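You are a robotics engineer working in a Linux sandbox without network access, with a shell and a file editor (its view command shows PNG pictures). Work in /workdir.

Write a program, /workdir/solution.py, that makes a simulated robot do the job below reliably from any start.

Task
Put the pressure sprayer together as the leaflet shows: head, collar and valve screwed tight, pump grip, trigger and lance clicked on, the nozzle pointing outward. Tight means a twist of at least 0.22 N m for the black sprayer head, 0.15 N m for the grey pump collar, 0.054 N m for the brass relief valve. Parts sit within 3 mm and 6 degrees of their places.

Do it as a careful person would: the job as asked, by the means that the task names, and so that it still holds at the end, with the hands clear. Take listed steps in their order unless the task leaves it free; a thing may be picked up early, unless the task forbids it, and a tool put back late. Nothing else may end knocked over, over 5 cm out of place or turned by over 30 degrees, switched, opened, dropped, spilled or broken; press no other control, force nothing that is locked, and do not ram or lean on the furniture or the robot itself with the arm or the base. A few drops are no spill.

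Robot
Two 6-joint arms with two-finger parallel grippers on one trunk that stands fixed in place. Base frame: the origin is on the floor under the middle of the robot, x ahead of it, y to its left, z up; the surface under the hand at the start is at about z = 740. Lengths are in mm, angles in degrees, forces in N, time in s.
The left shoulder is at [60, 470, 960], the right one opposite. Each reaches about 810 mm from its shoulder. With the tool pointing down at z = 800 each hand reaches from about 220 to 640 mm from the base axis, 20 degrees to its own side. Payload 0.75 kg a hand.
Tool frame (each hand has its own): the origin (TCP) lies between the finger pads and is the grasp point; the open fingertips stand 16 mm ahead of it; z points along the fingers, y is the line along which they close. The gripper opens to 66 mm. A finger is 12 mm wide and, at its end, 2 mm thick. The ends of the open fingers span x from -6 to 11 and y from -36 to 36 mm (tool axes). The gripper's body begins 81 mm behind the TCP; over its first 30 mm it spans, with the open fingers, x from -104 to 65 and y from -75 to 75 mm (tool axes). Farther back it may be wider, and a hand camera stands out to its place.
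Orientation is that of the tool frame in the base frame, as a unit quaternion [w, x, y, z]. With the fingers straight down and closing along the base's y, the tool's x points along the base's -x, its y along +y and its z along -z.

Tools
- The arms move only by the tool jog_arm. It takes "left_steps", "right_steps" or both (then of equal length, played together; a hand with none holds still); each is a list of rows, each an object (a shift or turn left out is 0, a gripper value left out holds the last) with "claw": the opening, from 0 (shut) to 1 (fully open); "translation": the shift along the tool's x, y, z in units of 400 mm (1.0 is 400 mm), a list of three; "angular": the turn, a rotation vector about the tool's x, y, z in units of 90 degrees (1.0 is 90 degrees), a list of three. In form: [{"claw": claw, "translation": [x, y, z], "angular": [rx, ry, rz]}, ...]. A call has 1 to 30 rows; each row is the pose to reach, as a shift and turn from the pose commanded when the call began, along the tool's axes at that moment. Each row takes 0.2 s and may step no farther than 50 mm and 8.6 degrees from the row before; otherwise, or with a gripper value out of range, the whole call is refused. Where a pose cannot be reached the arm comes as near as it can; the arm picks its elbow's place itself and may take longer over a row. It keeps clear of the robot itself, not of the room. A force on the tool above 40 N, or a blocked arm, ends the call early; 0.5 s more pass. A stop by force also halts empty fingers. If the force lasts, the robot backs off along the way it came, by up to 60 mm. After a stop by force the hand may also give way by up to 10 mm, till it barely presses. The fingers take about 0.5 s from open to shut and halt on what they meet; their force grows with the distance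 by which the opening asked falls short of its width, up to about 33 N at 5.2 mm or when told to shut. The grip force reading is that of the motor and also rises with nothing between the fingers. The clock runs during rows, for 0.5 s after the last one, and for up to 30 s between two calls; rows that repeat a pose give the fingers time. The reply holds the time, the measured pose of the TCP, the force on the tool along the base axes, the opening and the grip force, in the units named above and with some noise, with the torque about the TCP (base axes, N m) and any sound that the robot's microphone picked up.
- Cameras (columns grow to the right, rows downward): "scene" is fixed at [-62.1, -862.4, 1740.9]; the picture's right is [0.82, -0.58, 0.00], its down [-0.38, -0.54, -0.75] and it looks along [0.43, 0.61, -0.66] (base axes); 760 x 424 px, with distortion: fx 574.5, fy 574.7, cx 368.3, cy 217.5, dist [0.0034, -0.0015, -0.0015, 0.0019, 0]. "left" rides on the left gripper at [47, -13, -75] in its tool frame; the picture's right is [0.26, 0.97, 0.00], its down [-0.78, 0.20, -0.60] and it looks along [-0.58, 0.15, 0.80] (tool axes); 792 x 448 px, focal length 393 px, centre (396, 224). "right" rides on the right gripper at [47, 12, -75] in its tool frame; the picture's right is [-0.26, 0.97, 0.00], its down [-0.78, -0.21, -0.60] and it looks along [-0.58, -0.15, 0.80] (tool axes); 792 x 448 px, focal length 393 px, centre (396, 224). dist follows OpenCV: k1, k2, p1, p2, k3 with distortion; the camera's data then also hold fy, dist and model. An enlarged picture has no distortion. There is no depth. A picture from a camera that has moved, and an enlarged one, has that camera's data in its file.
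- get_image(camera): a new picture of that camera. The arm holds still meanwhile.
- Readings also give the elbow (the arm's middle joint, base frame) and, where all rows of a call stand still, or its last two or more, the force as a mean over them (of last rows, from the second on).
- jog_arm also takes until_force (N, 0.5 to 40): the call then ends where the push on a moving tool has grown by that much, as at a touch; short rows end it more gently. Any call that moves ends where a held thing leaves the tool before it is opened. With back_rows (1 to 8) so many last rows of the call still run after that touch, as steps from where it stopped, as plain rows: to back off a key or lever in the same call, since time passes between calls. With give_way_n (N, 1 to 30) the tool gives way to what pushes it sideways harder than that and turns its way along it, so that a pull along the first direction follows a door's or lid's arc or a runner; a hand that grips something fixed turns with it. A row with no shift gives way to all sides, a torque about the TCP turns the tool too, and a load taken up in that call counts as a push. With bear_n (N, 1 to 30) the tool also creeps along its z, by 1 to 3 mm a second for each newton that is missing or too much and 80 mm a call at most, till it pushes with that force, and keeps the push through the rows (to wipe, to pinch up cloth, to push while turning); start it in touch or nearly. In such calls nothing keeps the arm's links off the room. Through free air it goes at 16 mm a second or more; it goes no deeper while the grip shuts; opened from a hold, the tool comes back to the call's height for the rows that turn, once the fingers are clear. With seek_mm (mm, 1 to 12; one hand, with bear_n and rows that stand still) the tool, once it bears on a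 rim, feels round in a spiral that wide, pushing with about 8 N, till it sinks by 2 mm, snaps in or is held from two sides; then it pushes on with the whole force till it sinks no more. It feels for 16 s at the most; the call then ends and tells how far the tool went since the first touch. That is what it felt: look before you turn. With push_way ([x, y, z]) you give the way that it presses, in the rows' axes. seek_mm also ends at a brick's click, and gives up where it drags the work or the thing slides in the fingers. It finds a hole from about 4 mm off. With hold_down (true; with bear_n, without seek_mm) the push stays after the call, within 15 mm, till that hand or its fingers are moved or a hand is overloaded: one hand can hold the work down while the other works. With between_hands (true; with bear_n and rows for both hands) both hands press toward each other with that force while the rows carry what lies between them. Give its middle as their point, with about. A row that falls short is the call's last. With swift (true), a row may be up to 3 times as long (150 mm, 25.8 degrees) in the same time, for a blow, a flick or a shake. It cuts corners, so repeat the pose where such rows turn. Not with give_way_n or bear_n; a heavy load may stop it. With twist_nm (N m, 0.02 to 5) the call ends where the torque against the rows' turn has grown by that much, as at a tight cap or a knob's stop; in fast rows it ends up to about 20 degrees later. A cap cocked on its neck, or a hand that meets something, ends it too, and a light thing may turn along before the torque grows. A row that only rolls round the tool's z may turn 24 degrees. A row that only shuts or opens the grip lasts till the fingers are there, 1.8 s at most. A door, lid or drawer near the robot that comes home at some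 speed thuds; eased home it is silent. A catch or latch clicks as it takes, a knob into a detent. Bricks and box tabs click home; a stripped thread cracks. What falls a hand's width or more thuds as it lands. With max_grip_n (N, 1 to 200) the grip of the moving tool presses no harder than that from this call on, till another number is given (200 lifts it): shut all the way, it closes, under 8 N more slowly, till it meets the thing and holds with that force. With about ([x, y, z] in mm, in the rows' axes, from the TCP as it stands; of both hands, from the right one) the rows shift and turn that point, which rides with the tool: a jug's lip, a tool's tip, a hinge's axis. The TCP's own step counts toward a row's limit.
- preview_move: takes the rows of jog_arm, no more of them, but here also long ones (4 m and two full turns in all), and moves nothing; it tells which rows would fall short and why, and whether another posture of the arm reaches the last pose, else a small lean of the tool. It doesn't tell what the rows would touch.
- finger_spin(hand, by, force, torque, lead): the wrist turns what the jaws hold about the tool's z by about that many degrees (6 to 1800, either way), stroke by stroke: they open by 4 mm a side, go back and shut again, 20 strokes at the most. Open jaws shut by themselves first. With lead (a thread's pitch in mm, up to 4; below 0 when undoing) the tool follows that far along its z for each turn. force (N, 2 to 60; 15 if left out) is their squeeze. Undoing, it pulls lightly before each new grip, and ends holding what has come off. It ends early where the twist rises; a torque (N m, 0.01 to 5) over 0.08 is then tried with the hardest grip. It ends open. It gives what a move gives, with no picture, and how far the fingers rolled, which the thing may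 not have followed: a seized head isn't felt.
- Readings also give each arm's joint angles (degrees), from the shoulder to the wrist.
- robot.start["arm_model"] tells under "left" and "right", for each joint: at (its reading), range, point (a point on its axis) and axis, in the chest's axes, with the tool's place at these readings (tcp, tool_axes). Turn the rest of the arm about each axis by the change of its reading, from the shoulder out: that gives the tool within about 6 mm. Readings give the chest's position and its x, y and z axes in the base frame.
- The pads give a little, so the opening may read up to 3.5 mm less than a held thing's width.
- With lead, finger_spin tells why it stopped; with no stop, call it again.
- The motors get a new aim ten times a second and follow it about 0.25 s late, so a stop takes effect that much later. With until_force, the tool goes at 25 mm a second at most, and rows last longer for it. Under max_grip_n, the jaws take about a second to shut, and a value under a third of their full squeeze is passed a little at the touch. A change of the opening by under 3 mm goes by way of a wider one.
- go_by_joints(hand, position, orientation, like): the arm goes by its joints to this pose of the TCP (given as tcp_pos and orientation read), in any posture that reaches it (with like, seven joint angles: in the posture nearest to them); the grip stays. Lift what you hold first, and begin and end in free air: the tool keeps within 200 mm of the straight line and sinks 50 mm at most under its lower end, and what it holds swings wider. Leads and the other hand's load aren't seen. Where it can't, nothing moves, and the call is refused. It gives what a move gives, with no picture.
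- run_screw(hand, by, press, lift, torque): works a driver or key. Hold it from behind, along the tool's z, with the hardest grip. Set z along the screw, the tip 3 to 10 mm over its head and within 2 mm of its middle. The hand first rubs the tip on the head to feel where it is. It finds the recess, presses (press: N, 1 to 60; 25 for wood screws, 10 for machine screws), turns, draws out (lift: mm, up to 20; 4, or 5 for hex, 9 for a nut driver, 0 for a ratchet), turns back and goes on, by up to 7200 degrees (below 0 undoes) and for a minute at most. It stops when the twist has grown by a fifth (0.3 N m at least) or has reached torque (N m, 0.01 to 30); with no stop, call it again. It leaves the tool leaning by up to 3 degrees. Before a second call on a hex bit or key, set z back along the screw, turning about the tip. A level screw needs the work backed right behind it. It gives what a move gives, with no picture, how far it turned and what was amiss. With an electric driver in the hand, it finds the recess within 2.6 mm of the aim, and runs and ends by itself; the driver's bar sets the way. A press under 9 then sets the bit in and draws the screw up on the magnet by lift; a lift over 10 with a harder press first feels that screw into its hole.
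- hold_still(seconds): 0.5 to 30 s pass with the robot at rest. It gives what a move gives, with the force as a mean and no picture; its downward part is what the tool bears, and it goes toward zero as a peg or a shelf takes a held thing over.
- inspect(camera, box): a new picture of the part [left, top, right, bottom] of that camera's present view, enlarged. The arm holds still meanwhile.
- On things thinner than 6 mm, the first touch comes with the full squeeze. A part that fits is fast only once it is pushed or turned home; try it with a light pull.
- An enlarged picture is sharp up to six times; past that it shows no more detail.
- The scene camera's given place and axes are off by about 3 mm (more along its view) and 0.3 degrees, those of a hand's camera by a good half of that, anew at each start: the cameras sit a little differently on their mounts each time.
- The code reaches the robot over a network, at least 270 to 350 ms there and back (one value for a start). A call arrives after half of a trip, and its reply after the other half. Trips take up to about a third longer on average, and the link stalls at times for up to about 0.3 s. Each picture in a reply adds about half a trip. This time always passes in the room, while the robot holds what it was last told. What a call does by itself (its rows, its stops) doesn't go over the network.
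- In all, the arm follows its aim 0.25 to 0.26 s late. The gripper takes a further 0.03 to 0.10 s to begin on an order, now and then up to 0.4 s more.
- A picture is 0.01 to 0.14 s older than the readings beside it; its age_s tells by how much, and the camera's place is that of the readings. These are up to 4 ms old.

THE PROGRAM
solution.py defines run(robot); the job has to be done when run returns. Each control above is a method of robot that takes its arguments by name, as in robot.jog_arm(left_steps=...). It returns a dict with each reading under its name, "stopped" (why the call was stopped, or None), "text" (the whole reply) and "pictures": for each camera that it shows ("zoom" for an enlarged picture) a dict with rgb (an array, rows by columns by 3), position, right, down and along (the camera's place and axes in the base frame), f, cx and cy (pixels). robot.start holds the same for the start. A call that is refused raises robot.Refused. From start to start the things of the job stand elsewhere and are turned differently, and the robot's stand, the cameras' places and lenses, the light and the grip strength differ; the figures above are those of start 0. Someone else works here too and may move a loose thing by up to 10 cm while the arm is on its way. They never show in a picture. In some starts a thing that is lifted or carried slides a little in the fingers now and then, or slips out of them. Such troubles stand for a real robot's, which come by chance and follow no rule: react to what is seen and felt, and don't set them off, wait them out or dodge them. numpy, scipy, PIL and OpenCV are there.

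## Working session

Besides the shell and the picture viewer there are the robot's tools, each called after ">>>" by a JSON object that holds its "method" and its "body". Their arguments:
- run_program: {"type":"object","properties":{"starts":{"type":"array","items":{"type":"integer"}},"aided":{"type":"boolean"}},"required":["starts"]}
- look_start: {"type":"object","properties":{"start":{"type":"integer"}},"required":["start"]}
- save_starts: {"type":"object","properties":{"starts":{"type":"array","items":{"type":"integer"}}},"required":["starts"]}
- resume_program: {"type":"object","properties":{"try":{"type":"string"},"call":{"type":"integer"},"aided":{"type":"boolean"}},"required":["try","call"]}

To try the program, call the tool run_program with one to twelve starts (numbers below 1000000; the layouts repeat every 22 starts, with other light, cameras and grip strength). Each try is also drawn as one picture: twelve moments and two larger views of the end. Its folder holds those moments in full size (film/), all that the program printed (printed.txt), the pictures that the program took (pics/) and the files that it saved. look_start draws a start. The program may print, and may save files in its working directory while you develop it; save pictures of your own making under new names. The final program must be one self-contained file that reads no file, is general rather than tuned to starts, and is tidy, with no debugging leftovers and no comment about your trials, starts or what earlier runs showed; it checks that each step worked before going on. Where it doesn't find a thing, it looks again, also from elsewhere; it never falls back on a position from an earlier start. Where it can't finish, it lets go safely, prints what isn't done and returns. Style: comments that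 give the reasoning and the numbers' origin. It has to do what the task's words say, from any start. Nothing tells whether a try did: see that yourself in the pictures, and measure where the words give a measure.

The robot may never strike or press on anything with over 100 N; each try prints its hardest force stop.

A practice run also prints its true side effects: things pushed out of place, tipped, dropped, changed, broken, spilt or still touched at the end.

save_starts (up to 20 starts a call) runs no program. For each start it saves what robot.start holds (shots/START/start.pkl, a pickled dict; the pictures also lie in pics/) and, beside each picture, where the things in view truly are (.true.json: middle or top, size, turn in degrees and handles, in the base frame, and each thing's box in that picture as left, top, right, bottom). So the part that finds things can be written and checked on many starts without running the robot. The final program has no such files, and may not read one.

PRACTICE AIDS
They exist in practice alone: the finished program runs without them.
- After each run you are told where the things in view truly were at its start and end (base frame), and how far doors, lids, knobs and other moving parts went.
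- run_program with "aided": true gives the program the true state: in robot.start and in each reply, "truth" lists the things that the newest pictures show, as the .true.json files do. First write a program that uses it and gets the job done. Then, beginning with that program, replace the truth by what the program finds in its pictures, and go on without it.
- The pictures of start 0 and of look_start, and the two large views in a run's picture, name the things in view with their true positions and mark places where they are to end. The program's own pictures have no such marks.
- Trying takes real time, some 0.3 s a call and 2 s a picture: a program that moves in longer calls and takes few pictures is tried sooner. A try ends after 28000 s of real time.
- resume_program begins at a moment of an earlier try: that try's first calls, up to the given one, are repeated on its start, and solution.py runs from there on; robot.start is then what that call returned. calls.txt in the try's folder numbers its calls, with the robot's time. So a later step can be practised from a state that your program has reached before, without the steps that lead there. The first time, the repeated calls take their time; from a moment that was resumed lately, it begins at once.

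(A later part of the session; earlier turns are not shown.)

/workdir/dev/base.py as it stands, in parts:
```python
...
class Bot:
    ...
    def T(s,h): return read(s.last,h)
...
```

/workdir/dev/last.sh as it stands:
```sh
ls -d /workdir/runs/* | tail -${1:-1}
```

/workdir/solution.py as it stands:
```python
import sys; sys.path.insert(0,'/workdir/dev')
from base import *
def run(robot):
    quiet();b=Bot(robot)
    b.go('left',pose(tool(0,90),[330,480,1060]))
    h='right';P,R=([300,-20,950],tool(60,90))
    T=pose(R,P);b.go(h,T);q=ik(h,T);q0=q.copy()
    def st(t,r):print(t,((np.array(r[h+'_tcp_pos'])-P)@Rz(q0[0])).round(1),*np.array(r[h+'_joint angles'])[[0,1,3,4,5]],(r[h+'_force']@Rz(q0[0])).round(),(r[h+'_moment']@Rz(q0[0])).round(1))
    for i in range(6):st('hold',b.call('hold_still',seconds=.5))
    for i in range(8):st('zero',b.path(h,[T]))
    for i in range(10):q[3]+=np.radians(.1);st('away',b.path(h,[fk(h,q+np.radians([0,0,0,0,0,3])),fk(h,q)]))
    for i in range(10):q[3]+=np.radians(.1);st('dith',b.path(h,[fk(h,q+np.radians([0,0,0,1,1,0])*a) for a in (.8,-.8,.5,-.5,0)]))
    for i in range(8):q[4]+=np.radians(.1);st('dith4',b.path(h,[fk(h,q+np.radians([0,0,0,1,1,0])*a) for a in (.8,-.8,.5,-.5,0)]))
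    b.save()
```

View /workdir/v/m.png

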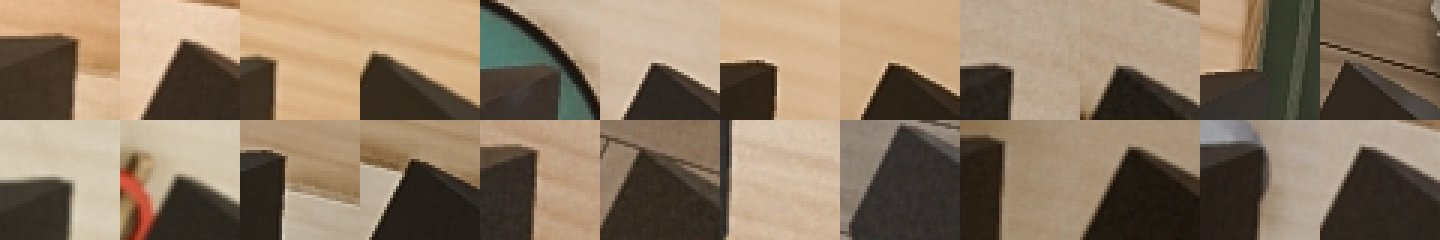

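```bash
cd /workdir
mkdir -p src; cat > src/10_geometry.py <<'E'
"""Puts the pressure sprayer together."""
import itertools

import cv2
import numpy as np
from scipy.spatial.transform import Rotation

TABLE_Z = 740.0
UP = np.array([0.0, 0.0, 1.0])
SIDES = ("left", "right")


class Trouble(Exception):
    """A step did not work; the message says what was seen or felt."""


# --------------------------------------------------------------------------------------
# Poses: 4 x 4 matrices in mm. A twist is a rotation vector (rad) and a shift (mm).
# --------------------------------------------------------------------------------------

def pose(rotation=None, position=(0, 0, 0)):
    result = np.eye(4)
    if rotation is not None:
        result[:3, :3] = rotation
    result[:3, 3] = position
    return result


def shift(x=0.0, y=0.0, z=0.0):
    return pose(position=(x, y, z))


def inverse(frame):
    return pose(frame[:3, :3].T, -frame[:3, :3].T @ frame[:3, 3])


def carry(frame, points):
    """Points given in a frame, expressed in that frame's parent."""
    return np.asarray(points, float) @ frame[:3, :3].T + frame[:3, 3]


def turn(vector):
    return Rotation.from_rotvec(vector).as_matrix()


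def turn_vector(rotation):
    return Rotation.from_matrix(rotation).as_rotvec()


def turn_x(angle):
    c, s = np.cos(angle), np.sin(angle)
    return np.array([[1, 0, 0], [0, c, -s], [0, s, c]])


def turn_y(angle):
    c, s = np.cos(angle), np.sin(angle)
    return np.array([[c, 0, s], [0, 1, 0], [-s, 0, c]])


def turn_z(angle):
    c, s = np.cos(angle), np.sin(angle)
    return np.array([[c, -s, 0], [s, c, 0], [0, 0, 1]])


def spin(degrees):
    return pose(turn_z(np.radians(degrees)))


def twist_pose(twist):
    return pose(turn(twist[:3]), twist[3:6])


def pose_twist(frame):
    return np.r_[turn_vector(frame[:3, :3]), frame[:3, 3]]


def spread(degrees, mm):
    """Standard deviations of a twist; each argument is one number or one for each axis."""
    return np.r_[np.radians(degrees) * np.ones(3), mm * np.ones(3)]


def norm(vectors):
    return np.linalg.norm(vectors, axis=-1)


def unit(vectors):
    return vectors / np.maximum(norm(vectors), 1e-12)[..., None]


def wrap(degrees):
    return (degrees + 180) % 360 - 180


def angle_between(a, b):
    return np.degrees(np.arccos(np.clip(np.dot(a, b), -1, 1)))


def swing(a, b):
    """The smallest rotation that takes the unit vector a to b."""
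    axis = np.cross(a, b)
    if norm(axis) < 1e-9:
        axis = np.cross(a, np.roll(a, 1) + [0.3, 0.2, 0.1])
    return turn(unit(axis) * np.radians(angle_between(a, b)))


def heading(vector):
    return np.degrees(np.arctan2(vector[1], vector[0]))


def blend(a, b, share):
    rotation = a[:3, :3] @ turn(share * turn_vector(a[:3, :3].T @ b[:3, :3]))
    return pose(rotation, a[:3, 3] + share * (b[:3, 3] - a[:3, 3]))


def tool_axes(azimuth, pitch, roll=0.0):
    """The tool heads along `azimuth`, `pitch` below level; at roll 0 its camera hangs below."""
    azimuth, pitch, roll = np.radians([azimuth, pitch, roll])
    return turn_z(azimuth) @ turn_y(pitch + np.pi / 2) @ turn_z(roll)


def nearest_point(origins, directions):
    """The point closest to several rays, and how well the rays cross (0 = parallel)."""
    across = np.eye(3) - directions[:, :, None] * directions[:, None, :]
    total = across.sum(0) + 1e-9 * np.eye(3)
    point = np.linalg.solve(total, np.einsum("nij,nj->i", across, origins))
    return point, np.linalg.eigvalsh(total)[0]


E
cat > src/30_arm.py <<'E'
# --------------------------------------------------------------------------------------
# The arms
# --------------------------------------------------------------------------------------

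# Link lengths as robot.start["arm_model"] gives them; the upper arm is 300 long with a 60 crank.
UPPER_ARM, CRANK, FOREARM, HAND = np.hypot(300, 60), np.arctan2(60, 300), 300.0, 200.0
FULL_OPENING = 66.0
ROW_MM, ROW_DEGREES, ROWS_PER_CALL = 45.0, 8.0, 30      # a little inside jog_arm's limits


class Link:
    """Passes calls to the robot and keeps the newest readings."""

    def __init__(self, robot):
        self.robot = robot
        self.readings = robot.start

    def call(self, name, **arguments):
        reply = getattr(self.robot, name)(**arguments)
        if "left_tcp_pos" in reply:
            self.readings = reply
        return reply


class Arm:
    """One arm. `joints` are always the motors' angles; poses are true ones unless named read.

    What is read differs from the truth by `errors`: an offset in each joint, a twist of the
    camera on its mount and a twist of the arm's foot. They are measured at every start.
    """

    def __init__(self, link, side):
        self.link, self.side = link, side
        start = link.readings
        model = start["arm_model"][side]
        self.shoulder = np.add(model["point"][1], start["chest position"])
        self.limits = np.radians(np.delete(model["range"], 2, axis=0))
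        self.errors = np.zeros(18)
        self.opening = FULL_OPENING
        self.load, self.grasp = None, None      # the part held, and its pose in the tool frame
        axes = Rotation.from_matrix(np.transpose(model["tool_axes"])).as_matrix()
        self.aim = pose(axes, start[side + "_tcp_pos"])     # rows count from this commanded pose
        # The camera's mount as the task gives it; the two hands mirror each other.
        mirror = 1 if side == "left" else -1
        right, along = unit(np.array([[0.255 * mirror, 0.967, 0], [-0.576, 0.152 * mirror, 0.803]]))
        axes = Rotation.from_matrix(np.c_[right, np.cross(along, right), along]).as_matrix()
        self.mount = pose(axes, [47.07, -12.42 * mirror, -75.44])
        # A picture's camera data differ from the tool's reading by a steady bias.
        given, read = camera_frame(start["pictures"][side]), self.aim @ self.mount
        self.picture_bias = (read[:3, :3] @ given[:3, :3].T, read[:3, 3] - given[:3, 3])

    def chain(self, joints):
        """Elbow, wrist and tool pose of the ideal arm."""
        waist = turn_z(joints[0])
        elbow = self.shoulder + waist @ turn_y(joints[1] + CRANK)[:, 2] * UPPER_ARM
        forearm = waist @ turn_y(joints[1] + joints[2] - np.pi / 2)
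        wrist = elbow + forearm[:, 0] * FOREARM
        axes = forearm @ turn_x(joints[3]) @ turn_y(joints[4] + np.pi / 2) @ turn_z(joints[5])
        return elbow, wrist, pose(axes, wrist + axes[:, 2] * HAND)

    def solve(self, tool):
        """The ideal arm's joints for a tool pose (elbow up), or None beyond its reach."""
        wrist = tool[:3, 3] - tool[:3, 2] * HAND - self.shoulder
        span = norm(wrist)
        if not 100 < span < UPPER_ARM + FOREARM:
            return None
        rise = np.arcsin(wrist[2] / span)
        upper = np.arccos((UPPER_ARM ** 2 + span ** 2 - FOREARM ** 2) / (2 * UPPER_ARM * span))
        lower = np.arccos((FOREARM ** 2 + span ** 2 - UPPER_ARM ** 2) / (2 * FOREARM * span))
        waist, shoulder = np.arctan2(wrist[1], wrist[0]), np.pi / 2 - rise - upper - CRANK
        m = (turn_z(waist) @ turn_y(lower - rise)).T @ tool[:3, :3]
        return np.array([waist, shoulder, upper + lower + CRANK, np.arctan2(m[1, 2], -m[2, 2]),
                         np.arccos(np.clip(m[0, 2], -1, 1)), np.arctan2(m[0, 1], -m[0, 0])])

    def foot(self, errors):
        return shift(*self.shoulder) @ twist_pose(errors[12:]) @ shift(*-self.shoulder)

    def tool_at(self, joints, errors=None):
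        errors = self.errors if errors is None else errors
        return self.foot(errors) @ self.chain(joints + errors[:6])[2]

    def camera_at(self, joints, errors=None):
        errors = self.errors if errors is None else errors
        return self.tool_at(joints, errors) @ self.mount @ twist_pose(errors[6:12])

    def joints_for(self, tool, spare=0.0):
        """Joints for a true tool pose, or None if it is out of reach.

        `spare` (degrees) is kept from the limits, the stretched elbow and the straight wrist.
        """
        joints = self.solve(inverse(self.foot(self.errors)) @ tool)
        if joints is None:
            return None
        joints = joints - self.errors[:6]
        low, high = self.limits.T + np.radians(2 + spare) * np.array([[1], [-1]])
        low[2], low[4] = CRANK + np.radians(8 + 2.5 * spare), np.radians(10 + 2 * spare)
        return joints if np.all((low < joints) & (joints < high)) else None

    def reading(self, name):
        return self.link.readings[f"{self.side}_{name}"]

    def read_pose(self):
        """The quaternion is rounded to a tenth of a degree, so the joint angles refine it."""
        signs = [-1, 1, 1, -1, 1, -1] if self.side == "left" else 1
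        by_joints = self.chain(np.radians(np.delete(self.reading("joint angles"), 2)) * signs)[2]
        by_quaternion = pose(Rotation.from_quat(np.roll(self.reading("orientation"), -1)).as_matrix())
        return pose(blend(by_joints, by_quaternion, 0.5)[:3, :3], self.reading("tcp_pos"))

    @property
    def joints(self):
        return self.solve(self.read_pose())

    @property
    def tool(self):
        return self.tool_at(self.joints)

    @property
    def width(self):
        return self.reading("grip_width")

    def picture_joints(self, picture):
        given = camera_frame(picture)
        read = pose(self.picture_bias[0] @ given[:3, :3], given[:3, 3] + self.picture_bias[1])
        return self.solve(read @ inverse(self.mount))

    def send(self, aims, **options):
        """Commands these read poses, one row each."""
        for first in range(0, len(aims), ROWS_PER_CALL):
            batch = aims[first:first + ROWS_PER_CALL]
            twists = [pose_twist(inverse(self.aim) @ aim) for aim in batch]
            rows = [{"angular": (twist[:3] / (np.pi / 2)).tolist(),
                     "translation": (twist[3:] / 400).tolist(),
                     "claw": float(self.opening / FULL_OPENING)} for twist in twists]
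            reply = self.link.call("jog_arm", **{self.side + "_steps": rows}, **options)
            self.aim = batch[-1]
            if reply["stopped"]:
                self.aim = self.read_pose()
                raise Trouble(f"the {self.side} arm was stopped: {reply['stopped']}")
        return reply

    def follow(self, waypoints, pace=1.0, rest=0, **options):
        """Moves through joint waypoints at `pace` times the top speed, then rests some rows."""
        aims, previous = [self.aim], self.solve(self.aim)
        for joints in waypoints:
            count = 1
            while True:
                steps = [aims[-1]] + [self.chain(previous + (joints - previous) * (i + 1) / count)[2]
                                      for i in range(count)]
                twists = np.array([pose_twist(inverse(a) @ b) for a, b in zip(steps, steps[1:])])
                excess = max(norm(twists[:, 3:]).max() / ROW_MM,
                             np.degrees(norm(twists[:, :3]).max()) / ROW_DEGREES) / pace
                if excess <= 1:
                    break
                count = int(np.ceil(count * excess))
            aims += steps[1:]
            previous = joints
        return self.send(aims[1:] + aims[-1:] * rest, **options)

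    def set_fingers(self, opening, rows=2, **options):
        self.opening = float(np.clip(opening, 0, FULL_OPENING))
        return self.send([self.aim] * rows, **options)


E
cat > src/40_camera.py <<'E'
# --------------------------------------------------------------------------------------
# Cameras and their calibration
# --------------------------------------------------------------------------------------

def camera_frame(picture):
    axes = np.c_[picture["right"], picture["down"], picture["along"]]
    return pose(Rotation.from_matrix(axes).as_matrix(), picture["position"])


class View:
    """A picture without distortion, the true pose of its camera and where the hands were."""

    def __init__(self, rig, camera, picture):
        self.camera, self.rgb = camera, np.ascontiguousarray(picture["rgb"], np.uint8)
        self.focal, self.centre = picture["f"], np.array([picture["cx"], picture["cy"]]) - 0.5
        if "dist" in picture:
            lens, ideal = (np.array([[self.focal, 0, self.centre[0]], [0, fy, self.centre[1]], [0, 0, 1]])
                           for fy in (picture["fy"], self.focal))
            self.rgb = cv2.undistort(self.rgb, lens, np.array(picture["dist"], float), None, ideal)
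        self.given = camera_frame(picture)
        self.joints = {side: arm.picture_joints(picture) if side == camera else arm.joints
                       for side, arm in rig.arms.items()}
        self.widths = {side: arm.width for side, arm in rig.arms.items()}
        self.place(rig)

    def place(self, rig):
        self.frame = rig.camera_pose(self, rig.errors_of(self.camera))

    def project(self, points):
        """Pixels and depths of points in the base frame."""
        local = (np.asarray(points, float) - self.frame[:3, 3]) @ self.frame[:3, :3]
        depth = np.maximum(local[..., 2], 1e-3)
        return local[..., :2] / depth[..., None] * self.focal + self.centre, depth

    def rays(self, pixels):
        flat = (np.atleast_2d(pixels) - self.centre) / self.focal
        return unit(np.c_[flat, np.ones(len(flat))]) @ self.frame[:3, :3].T

    def shows(self, pixels, border=0):
        size = np.array(self.rgb.shape[1::-1]) - 1
        return np.all((pixels >= border) & (pixels <= size - border), axis=-1)


class Rig:
    """Both arms and the three cameras, in one common frame."""

    def __init__(self, robot):
        self.link = Link(robot)
        self.arms = {side: Arm(self.link, side) for side in SIDES}
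        self.scene_errors = np.zeros(6)
        self.first = {name: View(self, name, picture) for name, picture in robot.start["pictures"].items()}

    def other(self, arm):
        return self.arms["left" if arm.side == "right" else "right"]

    def errors_of(self, camera):
        return self.scene_errors if camera == "scene" else self.arms[camera].errors

    def camera_pose(self, view, errors):
        if view.camera == "scene":
            return view.given @ twist_pose(errors)
        return self.arms[view.camera].camera_at(view.joints[view.camera], errors)

    def look(self, camera):
        return View(self, camera, self.link.call("get_image", camera=camera)["pictures"][camera])

    def zoom(self, camera, points, margin=10.0):
        """An enlarged picture of the points with `margin` mm round them; None if out of sight."""
        whole = self.first[camera]
        if camera != "scene":
            whole.joints[camera] = self.arms[camera].joints
        whole.place(self)
        pixels, depth = whole.project(np.atleast_2d(points))
        inside = whole.shows(pixels)
        if not inside.any():
            return None
        pixels, pad = pixels[inside], (margin * whole.focal / depth[inside])[:, None]
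        low, high = (pixels - pad).min(0), (pixels + pad).max(0)
        size = np.array(whole.rgb.shape[1::-1])
        half = size / 2 * np.clip(((high - low) / size).max(), 1 / 6, 1)    # sharp up to six times
        middle = np.clip((low + high) / 2, half, size - half)
        box = [int(round(edge)) for edge in np.r_[middle - half, middle + half]]
        return View(self, camera, self.link.call("inspect", camera=camera, box=box)["pictures"]["zoom"])


def find_features(view):
    """SIFT points on wood grain and print. The robot is dark and moves, so dark areas are left out."""
    grey = cv2.cvtColor(view.rgb, cv2.COLOR_RGB2GRAY)
    dark = (grey < 0.5 * np.percentile(grey, 75)).astype(np.uint8)
    dark = cv2.dilate(cv2.erode(dark, np.ones((13, 13))), np.ones((29, 29)))
    points, traits = cv2.SIFT_create(1500, contrastThreshold=0.008, edgeThreshold=15).detectAndCompute(grey, 1 - dark)
    if len(points) < 2:
        return np.zeros((2, 2)), np.zeros((2, 128), np.float32)
    # OpenCV's SIFT reports its points a quarter of a pixel too far right and down.
    return np.array([p.pt for p in points]) - 0.25, np.sqrt(traits / traits.sum(1, keepdims=True))


def track_features(views):
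    """Lists of (view index, pixel), one for each spot that several views show."""
    features = [find_features(view) for view in views]
    leader = {}

    def root(key):
        while leader.setdefault(key, key) != key:
            key = leader[key]
        return key

    for i, j in itertools.combinations(range(len(views)), 2):
        if views[i].camera == views[j].camera == "scene":
            continue
        likeness = features[i][1] @ features[j][1].T
        rows, best = np.arange(len(likeness)), likeness.argmax(1)
        mutual = likeness.max(0)[best] == likeness[rows, best]
        gap = 1 - likeness[rows, best]
        likeness[rows, best] = 0
        mine = np.flatnonzero(mutual & (gap < 0.6 * (1 - likeness.max(1))))     # Lowe's ratio, squared
        if len(mine) < 12:
            continue
        flat = [(features[k][0][index] - views[k].centre) / views[k].focal
                for k, index in ((i, mine), (j, best[mine]))]
        agree = cv2.findEssentialMat(*flat, np.eye(3), cv2.USAC_MAGSAC, 0.999, 1 / 400)[1]
        if agree is not None and agree.sum() >= 10:
            for index in mine[agree[:, 0] > 0]:
                leader[root((i, index))] = root((j, best[index]))
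    tracks = {}
    for i, index in list(leader):
        tracks.setdefault(root((i, index)), []).append((i, features[i][0][index]))
    return [track for track in tracks.values() if len({i for i, _ in track}) == len(track)]


def cross_matrix(vectors):
    return np.cross(np.eye(3), vectors[:, None, :])


def calibrate(rig, views):
    """Bundle adjustment: finds the arms' and cameras' errors that make all pictures agree.

    Returns the number of sightings that fit, for each camera.
    """
    points, sightings = [], []
    for track in track_features(views):
        origins = np.array([views[i].frame[:3, 3] for i, _ in track])
        rays = np.vstack([views[i].rays(pixel) for i, pixel in track])
        point, crossing = nearest_point(origins, rays)
        # Raw readings may be 6 degrees and more off, so only gross mismatches go out here.
        if crossing > 0.03 and -100 < point[2] - TABLE_Z < 350 and norm(unit(point - origins) - rays).max() < 0.2:
            sightings += [(i, len(points), *pixel) for i, pixel in track]
            points.append(point)
    if len(points) < 50:
        return dict.fromkeys(rig.first, 0)
    points, sightings = np.array(points), np.array(sightings)
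    in_view, of_point = sightings[:, :2].T.astype(int)
    seen = ((sightings[:, 2:] - np.array([view.centre for view in views])[in_view])
            / np.array([view.focal for view in views])[in_view, None])
    # How far each error is expected to go, from the task's figures.
    arm_spread = np.r_[np.radians([1, 1, 1, 4, 4, 4]), spread(0.2, 1.7), spread(0.4, 2.0)]
    prior = np.r_[arm_spread, arm_spread, spread(0.3, np.array([3, 3, 6]))] ** -2.0
    columns = {"left": slice(0, 18), "right": slice(18, 36), "scene": slice(36, 42)}
    noise = 0.5 / 393       # half a pixel of a hand camera
    for tolerance in np.r_[np.geomspace(60, 1.5, 14), [1.5] * 4]:
        frames, slopes = np.array([view.frame for view in views]), np.zeros((len(views), 6, 42))
        for view, slope in zip(views, slopes):
            errors, back = rig.errors_of(view.camera), inverse(view.frame)
            slope[:, columns[view.camera]] = np.transpose(
                [pose_twist(back @ rig.camera_pose(view, errors + nudge)) / 1e-5
                 for nudge in 1e-5 * np.eye(len(errors))])
        axes = frames[in_view, :3, :3]
        local = np.einsum("ni,nij->nj", points[of_point] - frames[in_view, :3, 3], axes)
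        miss = (local[:, :2] / local[:, 2:] - seen) / noise
        weight = 1 / np.sqrt(1 + (norm(miss) / tolerance) ** 2)
        lens = np.zeros((len(local), 2, 3))
        lens[:, 0, 0] = lens[:, 1, 1] = 1
        lens[:, :, 2] = -local[:, :2] / local[:, 2:]
        lens *= (weight / local[:, 2] / noise)[:, None, None]
        by_point = lens @ axes.transpose(0, 2, 1)
        by_error = np.concatenate([lens @ cross_matrix(local), -lens], 2) @ slopes[in_view]
        # Normal equations with the points eliminated; the last column is the right-hand side.
        rest = np.concatenate([by_error, (miss * weight[:, None])[:, :, None]], 2)
        own, mixed = np.tile(1e-4 * np.eye(3), (len(points), 1, 1)), np.zeros((len(points), 3, 43))
        np.add.at(own, of_point, by_point.transpose(0, 2, 1) @ by_point)
        np.add.at(mixed, of_point, by_point.transpose(0, 2, 1) @ rest)
        solved = np.linalg.solve(own, mixed)
        rest = rest.reshape(-1, 43)
        reduced = rest.T @ rest - mixed.reshape(-1, 43).T @ solved.reshape(-1, 43)
        now = np.concatenate([rig.errors_of(camera) for camera in columns])
        step = -np.linalg.solve(reduced[:42, :42] + np.diag(prior), reduced[:42, 42] + prior * now)
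        points -= solved @ np.r_[step, 1]
        for camera, part in columns.items():
            rig.errors_of(camera)[:] += step[part]
        for view in views:
            view.place(rig)
    fits = norm(miss) < 2
    level_table(rig, views, points[np.bincount(of_point, fits) >= 3])
    cameras = np.array([view.camera for view in views])[in_view]
    return {camera: int(fits[cameras == camera].sum()) for camera in columns}


def level_table(rig, views, points):
    """Turns and lifts the common frame so that the table lies level at TABLE_Z."""
    points = points[(abs(points[:, 2] - TABLE_Z - 4) < 25) & (points[:, 0] < 720)]
    if len(points) < 40:
        return
    middle = np.r_[np.median(points[:, :2], axis=0), TABLE_Z]
    terms, height = np.c_[points[:, :2] - middle[:2], np.ones(len(points))], points[:, 2] - TABLE_Z

    def misses(planes):
        """Height over the table or the board on it, whichever is nearer."""
        over = height - planes @ terms.T
        return over - BOARD_THICKNESS * (over > BOARD_THICKNESS / 2)

    slopes = np.radians(np.arange(-1.2, 1.3, 0.2))
    planes = np.array(list(itertools.product(slopes, slopes, np.arange(-7, 7.1))))
    plane = planes[np.argmax(np.exp(-misses(planes) ** 2 / 2).sum(1) * np.exp(-planes[:, 2] ** 2 / 800))]
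    for _ in range(10):
        weight = 1 / (1 + misses(plane) ** 2)
        plane = plane + np.linalg.lstsq(terms * weight[:, None], misses(plane) * weight, rcond=None)[0]
    level = pose(swing(unit(np.r_[-plane[:2], 1]), UP), middle) @ shift(*-middle) @ shift(z=-plane[2])
    for arm in rig.arms.values():
        arm.errors[12:] = pose_twist(shift(*-arm.shoulder) @ level @ arm.foot(arm.errors) @ shift(*arm.shoulder))
    given = rig.first["scene"].given
    rig.scene_errors[:] = pose_twist(inverse(given) @ level @ given @ twist_pose(rig.scene_errors))
    for view in views:
        view.place(rig)


# Where the left hand goes to look over the table (the right one mirrors it): x, y, z, azimuth,
# pitch and roll. The poses exercise every joint, and stay 70 mm above the tallest part.
SURVEY = [(330, 480, 1050, 0, 95, 0), (500, 430, 990, -40, 100, 0), (470, 330, 1040, -30, 62, -10),
          (520, 150, 980, -35, 58, -15), (430, 200, 985, -30, 95, 80), (330, 230, 1060, -10, 85, 10),
          (330, 40, 1040, -15, 70, 0), (330, 40, 975, -55, 92, -110), (380, 90, 990, -50, 92, 30),
          (270, 200, 1000, -65, 62, -15), (240, 330, 1080, -30, 82, -10)]
PARKED = (300, 600, 1060, 20, 90, 0)


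def mirrored(arm, x, y, z, azimuth, pitch, roll):
    mirror = np.sign(arm.shoulder[1])
    return pose(tool_axes(azimuth * mirror, pitch, roll * mirror), (x, y * mirror, z))


E
cat > build <<'E'
#!/bin/bash
# ./build            -> clean solution.py
# ./build dev/x.py   -> solution.py with dev hooks and that script appended
cd /workdir; cat src/*.py > dev/core.py
if [ -n "$1" ]; then cat dev/core.py dev/hook.py "$@" > solution.py; else cp dev/core.py solution.py; fi
python3 -m py_compile solution.py
E
chmod +x build; cat > dev/hook.py <<'E'

# ---- dev hooks ----
import sys, pickle, time, builtins
np.set_printoptions(suppress=True,precision=2,linewidth=190)
_out=open('out.txt','w',buffering=1);_log=open('log.pkl','wb');_st={'n':0,'pic':0,'truth':{},'t':0}
def say(*a): builtins.print('[%d p%d %.0fs]'%(_st['n'],_st['pic'],_st['t']),*a,file=_out)
def short(r): return ' | '.join(l for l in r['text'].split('\n') if not l.startswith(('left_','right_','chest','t:','taken')) and 'joints allow' not in l and 'times; it has' not in l)
class Spy:
    def __init__(s,robot):
        s._r=robot;s.start=robot.start;s.Refused=robot.Refused;s._rec('start',{},robot.start)
    def _rec(s,name,k,r):
        _st['t']=r.get('t',_st['t'])
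        for t in r.get('truth') or []: _st['truth'][t['name']]=dict(t,n=_st['n'])
        d={a:b for a,b in r.items() if a not in('pictures','left','right','scene','zoom')}
        d['pictures']={c:dict({a:b for a,b in p.items() if a!='rgb'},file='%03d_%s.png'%(_st['pic'],c)) for c,p in r.get('pictures',{}).items()}
        pickle.dump((name,k,d),_log);_log.flush()
    def __getattr__(s,name):
        def f(**k):
            _st['n']+=1;r=getattr(s._r,name)(**k)
            if r.get('pictures'):_st['pic']+=1
            s._rec(name,k,r)
            if short(r) or r['stopped']:say('  <',name,r['stopped'] or '',short(r))
            return r
        return f
def truth(n):
    for k,t in _st['truth'].items():
        if n in k:return t
def tsay(*ns): say('  TRUE',*['%s %s y%d t%d%s;'%(n,[int(v) for v in truth(n)['centre']],truth(n)['yaw'],truth(n)['tilt'],'' if truth(n)['n']==_st['n'] else '(old)') for n in ns if truth(n)])
E
cat > dev/replay.py <<'E'
import pickle,cv2,numpy as np,glob,sys
from core import *
from mont import mont,plot
np.set_printoptions(suppress=True,precision=2,linewidth=190)
def load(run):
    L=[];f=open(run+'/log.pkl','rb')
    while True:
        try:L.append(pickle.load(f))
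        except Exception:return L
def withpics(run,r):
    r=dict(r);r['pictures']={c:dict(p,rgb=cv2.imread(run+'/pics/'+p['file'])[:,:,::-1]) for c,p in r['pictures'].items()};return r
class Fake:
    def __init__(s,start):s.start=start
def views_of(run,L,rig,lo=1,hi=9999):
    V={}
    for n,k,r in L[1:]:
        if 'left_tcp_pos' in r:rig.link.readings=r
        for c,p in r['pictures'].items():
            i=int(p['file'].split('_')[0])
            if lo<=i<=hi:V[i]=View(rig,k['camera'],withpics(run,r)['pictures'][c])
    return V
def open_run(run):
    L=load(run);rig=Rig(Fake(withpics(run,L[0][2])))
    try:
        e=pickle.load(open(run+'/cal.pkl','rb'))
        for c in e:rig.errors_of(c)[:]=e[c]
    except FileNotFoundError:pass
    return L,rig
E
cat > dev/x1.py <<'E'
BOARD_THICKNESS=9.
def run(robot):
    rig=Rig(Spy(robot));views=[]
    for arm in rig.arms.values(): arm.follow([arm.joints_for(mirrored(arm,*PARKED))])
    views.append(rig.look('scene'))
    for P in ([800,-150,860],[520,250,750],[520,-250,750]): views.append(rig.zoom('scene',P,190))
    for arm in rig.arms.values():
        for s in SURVEY:
            q=arm.joints_for(mirrored(arm,*s));arm.follow([q],rest=1);views.append(rig.look(arm.side))
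        arm.follow([arm.joints_for(mirrored(arm,*PARKED))])
    t=time.process_time();say(calibrate(rig,views),time.process_time()-t)
    pickle.dump({c:rig.errors_of(c) for c in rig.first},open('cal.pkl','wb'))
    L,R=rig.arms.values()
    def go(a,T):
        T0=a.tool;a.follow([a.joints_for(pose(X[:3,:3],np.r_[X[:2,3],1020])) for X in (T0,T)]+[a.joints_for(T)],rest=2)
    for a,names in((L,['flask','strainer','seal','barrel','head']),(R,['rod','collar','grip','valve','trigger','lance'])):
        for n in names:
            t=truth(n);c=np.array(t['centre'])
            for x,dy,z,pitch in ((350,40,800,52),(c[0]-90,60,960 if n in('flask','rod','barrel','strainer','head') else 930,85)):
                P=np.array([x,c[1]+dy*np.sign(a.shoulder[1]),z])
                if n=='collar' and z==800:P[:2]=300,-160
                if n=='head' and z==800:P[:2]=340,280
                if n=='valve' and z==800:P[:2]=350,-100
                go(a,pose(tool_axes(heading(c-P),pitch),P));rig.zoom(a.side,c,max(t['size'])*.6);say(n,t)
            rig.zoom('scene',c,max(t['size'])*.6)
        go(a,mirrored(a,*PARKED))
    # fingers against the wall, and one hand seen by the other
    for a in (L,R):
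        go(a,mirrored(a,380,450,1150,-5,25,0))
        for w in (66,44,22,0,66): a.set_fingers(w,4);rig.look(a.side);say('fingers',a.side,a.width)
    go(R,pose(tool_axes(80,40),[330,-150,1060]))
    for roll in (0,90,170,-90):
        go(L,pose(tool_axes(0,90,roll-(0 if roll<170 else -10)),[330,200,1000])) if roll!=-90 else L.follow([L.joints_for(pose(tool_axes(0,90,-90),[330,200,1000]))])
        rig.zoom('right',L.tool[:3,3]+[0,0,80],130);rig.zoom('right',L.tool[:3,3]+[0,0,25],50);say('hand',roll)
E
./build dev/x1.py; ./py -c "
from replay import *
rig=Rig(Fake(pickle.load(open('shots/0/start.pkl','rb'))))
a=rig.arms['left'];print(np.degrees(a.joints),a.tool-a.aim)
for s in SURVEY+[PARKED,(380,450,1150,-5,25,0),(330,200,1000,0,90,180),(330,200,1000,0,90,-90),(330,150,1060,-80,40,0)]:
    q=a.joints_for(mirrored(a,*s));print(s,None if q is None else np.degrees(q).round())
"
```

```text
[-60.97  21.8   55.24  -0.1  104.18 -60.61] [[ 0.  0. -0. -0.]
 [ 0.  0. -0. -0.]
 [ 0. -0. -0.  0.]
 [ 0.  0.  0.  0.]]
(330, 480, 1050, 0, 95, 0) [  2. -14. 107.   0.  92.   2.]
(500, 430, 990, -40, 100, 0) [-8. 23. 72.  5. 93. 32.]
(470, 330, 1040, -30, 62, -10) [-16.  -3. 102.  -8.  54.   7.]
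(520, 150, 980, -35, 58, -15) [-35.  21.  83.  -0.  45. -15.]
(430, 200, 985, -30, 95, 80) [-36.  24.  71.  -1.  90.  74.]
(330, 230, 1060, -10, 85, 10) [-43.  -3.  93.   3.  85. -23.]
(330, 40, 1040, -15, 70, 0) [-64.  20.  68.  15.  78. -50.]
(330, 40, 975, -55, 92, -110) [ -58.   33.   57.   -0.   91. -113.]
(380, 90, 990, -50, 92, 30) [-50.  30.  59.   0.  92.  30.]
(270, 200, 1000, -65, 62, -15) [-47. -18. 125. -11.  47.   8.]
(240, 330, 1080, -30, 82, -10) [-39. -30. 115.   1.  88. -19.]
(300, 600, 1060, 20, 90, 0) [ 28. -16. 107.  -0.  89.   8.]
(380, 450, 1150, -5, 25, 0) [ -2. -43. 130.  -6.  28.   7.]
(330, 200, 1000, 0, 90, 180) [-45.   5.  95.   0.  80. 135.]
(330, 200, 1000, 0, 90, -90) [ -45.    5.   95.    0.   80. -135.]
(330, 150, 1060, -80, 40, 0) [-35. -10. 115. -48.  47.  71.]
```

```bash
cd /workdir; python3 - <<'E'
s=open('dev/x1.py').read()
s=s.replace("""                go(a,pose(tool_axes(heading(c-P),pitch),P));""","""                while a.joints_for(pose(tool_axes(heading(c-P),pitch),np.r_[P[:2],1020]),3) is None:P+=unit(a.shoulder-P)*[10,10,0];pitch-=1
                go(a,pose(tool_axes(heading(c-P),pitch),P));""")
open('dev/x1.py','w').write(s)
E
./build dev/x1.py
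```

```text
(no output)
```

>>> {"method": "run_program", "body": {"starts": [7], "aided": true}}

```text
start 7: the program crashed; ended at 217 s after 109 calls; force stops 0; side effects: none; picture: runs/011_start7/film.png
truly, at the start (base frame, mm): teal sprayer flask middle [456.0, 69.0, 824.0], turned 70.0 degrees; white strainer tube middle [431.0, 409.0, 797.0], turned 111.0 degrees; red neck seal middle [452.0, 260.0, 759.0], turned -88.0 degrees; brass pump barrel middle [534.0, 430.0, 808.0], turned 94.0 degrees; piston rod middle [462.0, -100.0, 820.0], turned -88.0 degrees; black sprayer head middle [628.0, 132.0, 780.0], turned 178.0 degrees; grey pump collar middle [429.0, -40.0, 758.0], turned -92.0 degrees; yellow pump grip middle [672.0, -76.0, 764.0], turned -59.0 degrees; brass relief valve middle [609.0, -241.0, 761.0], turned 179.0 degrees; red thumb trigger middle [617.0, -110.0, 760.0], turned -43.0 degrees; brass spray lance middle [577.0, -292.0, 789.0], turned -88.0 degrees; sprayer kit board middle [548.0, 32.0, 776.0], turned -88.0 degrees
truly, at the end (base frame, mm): teal sprayer flask middle [456.0, 69.0, 824.0], turned 70.0 degrees; white strainer tube middle [431.0, 409.0, 797.0], turned 111.0 degrees; red neck seal middle [452.0, 260.0, 759.0], turned -88.0 degrees; brass pump barrel middle [534.0, 430.0, 808.0], turned 94.0 degrees; piston rod middle [462.0, -100.0, 820.0], turned -88.0 degrees; black sprayer head middle [628.0, 132.0, 780.0], turned 178.0 degrees; grey pump collar middle [429.0, -40.0, 758.0], turned -92.0 degrees; yellow pump grip middle [672.0, -76.0, 764.0], turned -59.0 degrees; brass relief valve middle [609.0, -241.0, 761.0], turned 179.0 degrees; red thumb trigger middle [617.0, -110.0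, 760.0], turned -43.0 degrees; brass spray lance middle [577.0, -292.0, 789.0], turned -88.0 degrees
Traceback (most recent call last):
  File "solution.py", line 588, in run
    go(a,mirrored(a,380,450,1150,-5,25,0))
    ~~^^^^^^^^^^^^^^^^^^^^^^^^^^^^^^^^^^^^
  File "solution.py", line 573, in go
    T0=a.tool;a.follow([a.joints_for(pose(X[:3,:3],np.r_[X[:2,3],1020])) for X in (T0,T)]+[a.joints_for(T)],rest=2)
              ~~~~~~~~^^^^^^^^^^^^^^^^^^^^^^^^^^^^^^^^^^^^^^^^^^^^^^^^^^^^^^^^^^^^^^^^^^^^^^^^^^^^^^^^^^^^^^^^^^^^^
  File "solution.py", line 275, in follow
    steps = [aims[-1]] + [self.chain(previous + (joints - previous) * (i + 1) / count)[2]
                                                 ~~~~~~~^~~~~~~~~~
TypeError: unsupported operand type(s) for -: 'NoneType' and 'float'
```

```bash
cd /workdir; cut -c1-150 $(dev/last.sh)/out.txt; ls $(dev/last.sh)/pics | tail -3
```

```text
[52 p26 81s] {'left': 1754, 'right': 2030, 'scene': 1112} 7.834836323
[54 p27 94s] flask {'name': 'teal sprayer flask', 'centre': [456.0, 69.0, 824.0], 'size': [104.0, 104.0, 150.0], 'yaw': 70.0, 'tilt': 0, 'foot_top_z':
[56 p28 98s] flask {'name': 'teal sprayer flask', 'centre': [456.0, 69.0, 824.0], 'size': [104.0, 104.0, 150.0], 'yaw': 70.0, 'tilt': 0, 'foot_top_z':
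[59 p30 104s] strainer {'name': 'white strainer tube', 'centre': [431.0, 409.0, 797.0], 'size': [42.0, 42.0, 96.0], 'yaw': 111.0, 'tilt': 0, 'foot_top
[61 p31 109s] strainer {'name': 'white strainer tube', 'centre': [431.0, 409.0, 797.0], 'size': [42.0, 42.0, 96.0], 'yaw': 111.0, 'tilt': 0, 'foot_top
[64 p33 114s] seal {'name': 'red neck seal', 'centre': [452.0, 260.0, 759.0], 'size': [42.0, 42.0, 4.0], 'yaw': -88.0, 'tilt': 0, 'foot_top_z': [757.0
[66 p34 120s] seal {'name': 'red neck seal', 'centre': [452.0, 260.0, 759.0], 'size': [42.0, 42.0, 4.0], 'yaw': -88.0, 'tilt': 0, 'foot_top_z': [757.0
[69 p36 126s] barrel {'name': 'brass pump barrel', 'centre': [534.0, 430.0, 808.0], 'size': [33.0, 33.0, 118.0], 'yaw': 94.0, 'tilt': 0, 'foot_top_z':
[71 p37 131s] barrel {'name': 'brass pump barrel', 'centre': [534.0, 430.0, 808.0], 'size': [33.0, 33.0, 118.0], 'yaw': 94.0, 'tilt': 0, 'foot_top_z':
[74 p39 137s] head {'name': 'black sprayer head', 'centre': [628.0, 132.0, 780.0], 'size': [140.0, 54.0, 62.0], 'yaw': 178.0, 'tilt': 0, 'foot_top_z':
[76 p40 143s] head {'name': 'black sprayer head', 'centre': [628.0, 132.0, 780.0], 'size': [140.0, 54.0, 62.0], 'yaw': 178.0, 'tilt': 0, 'foot_top_z':
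[80 p42 154s] rod {'name': 'piston rod', 'centre': [462.0, -100.0, 820.0], 'size': [20.0, 20.0, 142.0], 'yaw': -88.0, 'tilt': 0, 'foot_top_z': [749.0,
[82 p43 159s] rod {'name': 'piston rod', 'centre': [462.0, -100.0, 820.0], 'size': [20.0, 20.0, 142.0], 'yaw': -88.0, 'tilt': 0, 'foot_top_z': [749.0,
[85 p45 164s] collar {'name': 'grey pump collar', 'centre': [429.0, -40.0, 758.0], 'size': [43.0, 43.0, 17.0], 'yaw': -92.0, 'tilt': 0, 'foot_top_z': 
[87 p46 169s] collar {'name': 'grey pump collar', 'centre': [429.0, -40.0, 758.0], 'size': [43.0, 43.0, 17.0], 'yaw': -92.0, 'tilt': 0, 'foot_top_z': 
[90 p48 174s] grip {'name': 'yellow pump grip', 'centre': [672.0, -76.0, 764.0], 'size': [38.0, 38.0, 30.0], 'yaw': -59.0, 'tilt': 0, 'foot_top_z': [7
[92 p49 179s] grip {'name': 'yellow pump grip', 'centre': [672.0, -76.0, 764.0], 'size': [38.0, 38.0, 30.0], 'yaw': -59.0, 'tilt': 0, 'foot_top_z': [7
[95 p51 185s] valve {'name': 'brass relief valve', 'centre': [609.0, -241.0, 761.0], 'size': [16.0, 16.0, 25.0], 'yaw': 179.0, 'tilt': 0, 'foot_top_z'
[97 p52 191s] valve {'name': 'brass relief valve', 'centre': [609.0, -241.0, 761.0], 'size': [16.0, 16.0, 25.0], 'yaw': 179.0, 'tilt': 0, 'foot_top_z'
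[100 p54 196s] trigger {'name': 'red thumb trigger', 'centre': [617.0, -110.0, 760.0], 'size': [21.0, 21.0, 23.0], 'yaw': -43.0, 'tilt': 0, 'foot_top_
[102 p55 201s] trigger {'name': 'red thumb trigger', 'centre': [617.0, -110.0, 760.0], 'size': [21.0, 21.0, 23.0], 'yaw': -43.0, 'tilt': 0, 'foot_top_
[105 p57 207s] lance {'name': 'brass spray lance', 'centre': [577.0, -292.0, 789.0], 'size': [66.0, 16.0, 76.0], 'yaw': -88.0, 'tilt': 0, 'foot_top_z'
[107 p58 213s] lance {'name': 'brass spray lance', 'centre': [577.0, -292.0, 789.0], 'size': [66.0, 16.0, 76.0], 'yaw': -88.0, 'tilt': 0, 'foot_top_z'
133_zoom.png
134_zoom.json
134_zoom.png
```

```bash
cd /workdir; ls runs/011_start7/pics/*.png | xargs -n1 basename | tr '\n' ' '; cat runs/011_start7/pics/134_zoom.json; df -h /workdir | tail -1; du -sh runs
```

```text
000_left.png 000_right.png 000_scene.png 004_scene.png 005_zoom.png 006_zoom.png 007_zoom.png 009_left.png 012_left.png 014_left.png 017_left.png 019_left.png 022_left.png 024_left.png 027_left.png 029_left.png 032_left.png 034_left.png 038_right.png 041_right.png 043_right.png 046_right.png 048_right.png 051_right.png 053_right.png 056_right.png 058_right.png 061_right.png 064_right.png 068_zoom.png 070_zoom.png 071_zoom.png 074_zoom.png 077_zoom.png 078_zoom.png 081_zoom.png 083_zoom.png 084_zoom.png 087_zoom.png 089_zoom.png 090_zoom.png 093_zoom.png 095_zoom.png 096_zoom.png 100_zoom.png 103_zoom.png 104_zoom.png 106_zoom.png 109_zoom.png 110_zoom.png 112_zoom.png 115_zoom.png 116_zoom.png 118_zoom.png 121_zoom.png 122_zoom.png 124_zoom.png 127_zoom.png 128_zoom.png 130_zoom.png 133_zoom.png 134_zoom.png {"position": [269.4, -475.8, 1685.4], "right": [0.899, -0.4379, 0.0], "down": [-0.3661, -0.7518, -0.5484], "along": [0.2401, 0.4931, -0.8362], "f": 3406.5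, "cx": -352.0, "cy": -684.9, "age_s": 0.028}/dev/vda        252G  1.8G   80G   3% /
297M	runs
```

```bash
cd /workdir; python3 - <<'E'
s=open('dev/replay.py').read()
s=s.replace("cv2.imread(run+'/pics/'+p['file'])","cv2.imread(picfile(run,p['file']))")
s+='''
_files={}
def picfile(run,f):
    i=int(f.split('_')[0]) if isinstance(f,str) else f
    if i==0:return run+'/pics/'+f
    if run not in _files:_files[run]=sorted(glob.glob(run+'/pics/*.png'),key=lambda x:int(x.split('/')[-1].split('_')[0]))[3:]
    return _files[run][i-1]
def rectify(v,O,ex,ey,xr,yr,s,step=5,gamma=1):
    xs=np.arange(xr[0],xr[1],1/s);ys=np.arange(yr[1],yr[0],-1/s)
    P=np.asarray(O)+xs[None,:,None]*ex+ys[:,None,None]*ey;u=v.project(P)[0].astype(np.float32)
    im=cv2.remap(v.rgb[:,:,::-1],u[...,0],u[...,1],cv2.INTER_CUBIC);im=(255*(im/255)**gamma).astype(np.uint8);g=im.copy()
    for x in np.arange(np.ceil(xr[0]/step)*step,xr[1],step):cv2.line(g,(int(round((x-xr[0])*s)),0),(int(round((x-xr[0])*s)),9999),(255,0,0) if x%(2*step)==0 else (255,255,0))
    for y in np.arange(np.ceil(yr[0]/step)*step,yr[1],step):cv2.line(g,(0,int(round((yr[1]-y)*s))),(9999,int(round((yr[1]-y)*s))),(255,0,0) if y%(2*step)==0 else (255,255,0))
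    im=cv2.addWeighted(im,.72,g,.28,0)
    for x in np.arange(np.ceil(xr[0]/step/2)*step*2,xr[1],step*2):cv2.putText(im,'%d'%x,(int((x-xr[0])*s)-6,10),0,.35,(255,0,0))
    for y in np.arange(np.ceil(yr[0]/step/2)*step*2,yr[1],step*2):cv2.putText(im,'%d'%y,(0,int((yr[1]-y)*s)+4),0,.35,(255,0,0))
    return im
def hcat(ims):
    h=max(i.shape[0] for i in ims);return np.hstack([np.pad(i,((0,h-i.shape[0]),(0,2),(0,0))) for i in ims])
def vcat(ims):
    w=max(i.shape[1] for i in ims);return np.vstack([np.pad(i,((0,2),(0,w-i.shape[1]),(0,0))) for i in ims])
'''
open('dev/replay.py','w').write(s)
E
cat > dev/a4.py <<'E'
from replay import *
run='runs/011_start7';L,rig=open_run(run);V=views_of(run,L,rig,27)
for c in rig.first:print(c,rig.errors_of(c)*([57.3]*3+[1]*3 if c=='scene' else [57.3]*9+[1]*3+[57.3]*3+[1]*3))
TR={t['name']:t for t in L[0][2]['truth']}
names=['flask','strainer','seal','barrel','head','rod','collar','grip','valve','trigger','lance'];im={}
for i,n in enumerate(names):
    t=[v for k,v in TR.items() if n in k][0];v=V[27+3*i];O=np.r_[t['centre'][:2],749];ex=unit(np.cross(O-v.frame[:3,3],UP))
    if n=='head':ex=turn_z(np.radians(t['yaw']))[:,0]
    if n=='lance':ex=turn_z(np.radians(t['yaw']))[:,0]
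    w=t['size'][0]/2+6;h=t['foot_top_z'][1]-749+6
    if n in('rod','lance'):w+=8
    im[n]=rectify(v,O,ex,UP,(-w,w),(-8,h),6 if h>90 else 5 if n=='head' else 7 if n=='lance' else 9 if n in('seal','collar','grip') else 12,gamma=.5 if n=='head' else 1)
cv2.imwrite('v/m.png',hcat([im[n] for n in('flask','strainer','barrel','rod')]))
cv2.imwrite('v/m2.png',vcat([hcat([im[n] for n in('collar','grip','valve','trigger')]),hcat([im[n] for n in('head','lance','seal')])]))
E
./py dev/a4.py
```

```text
scene [ 0.12  0.38  0.4  -5.7   0.21  2.1 ]
right [-1.12  0.23 -0.28  2.78  3.25 -0.95 -0.01  0.04  0.01  1.1  -1.73 -1.2   0.25 -0.03 -0.18  1.77 -2.71  0.36]
left [ 0.05  0.17 -0.21 -1.45  0.24 -0.97 -0.11  0.18  0.13 -0.11  0.17  1.93 -0.15 -0.    0.01 -2.29  1.9   0.59]
```

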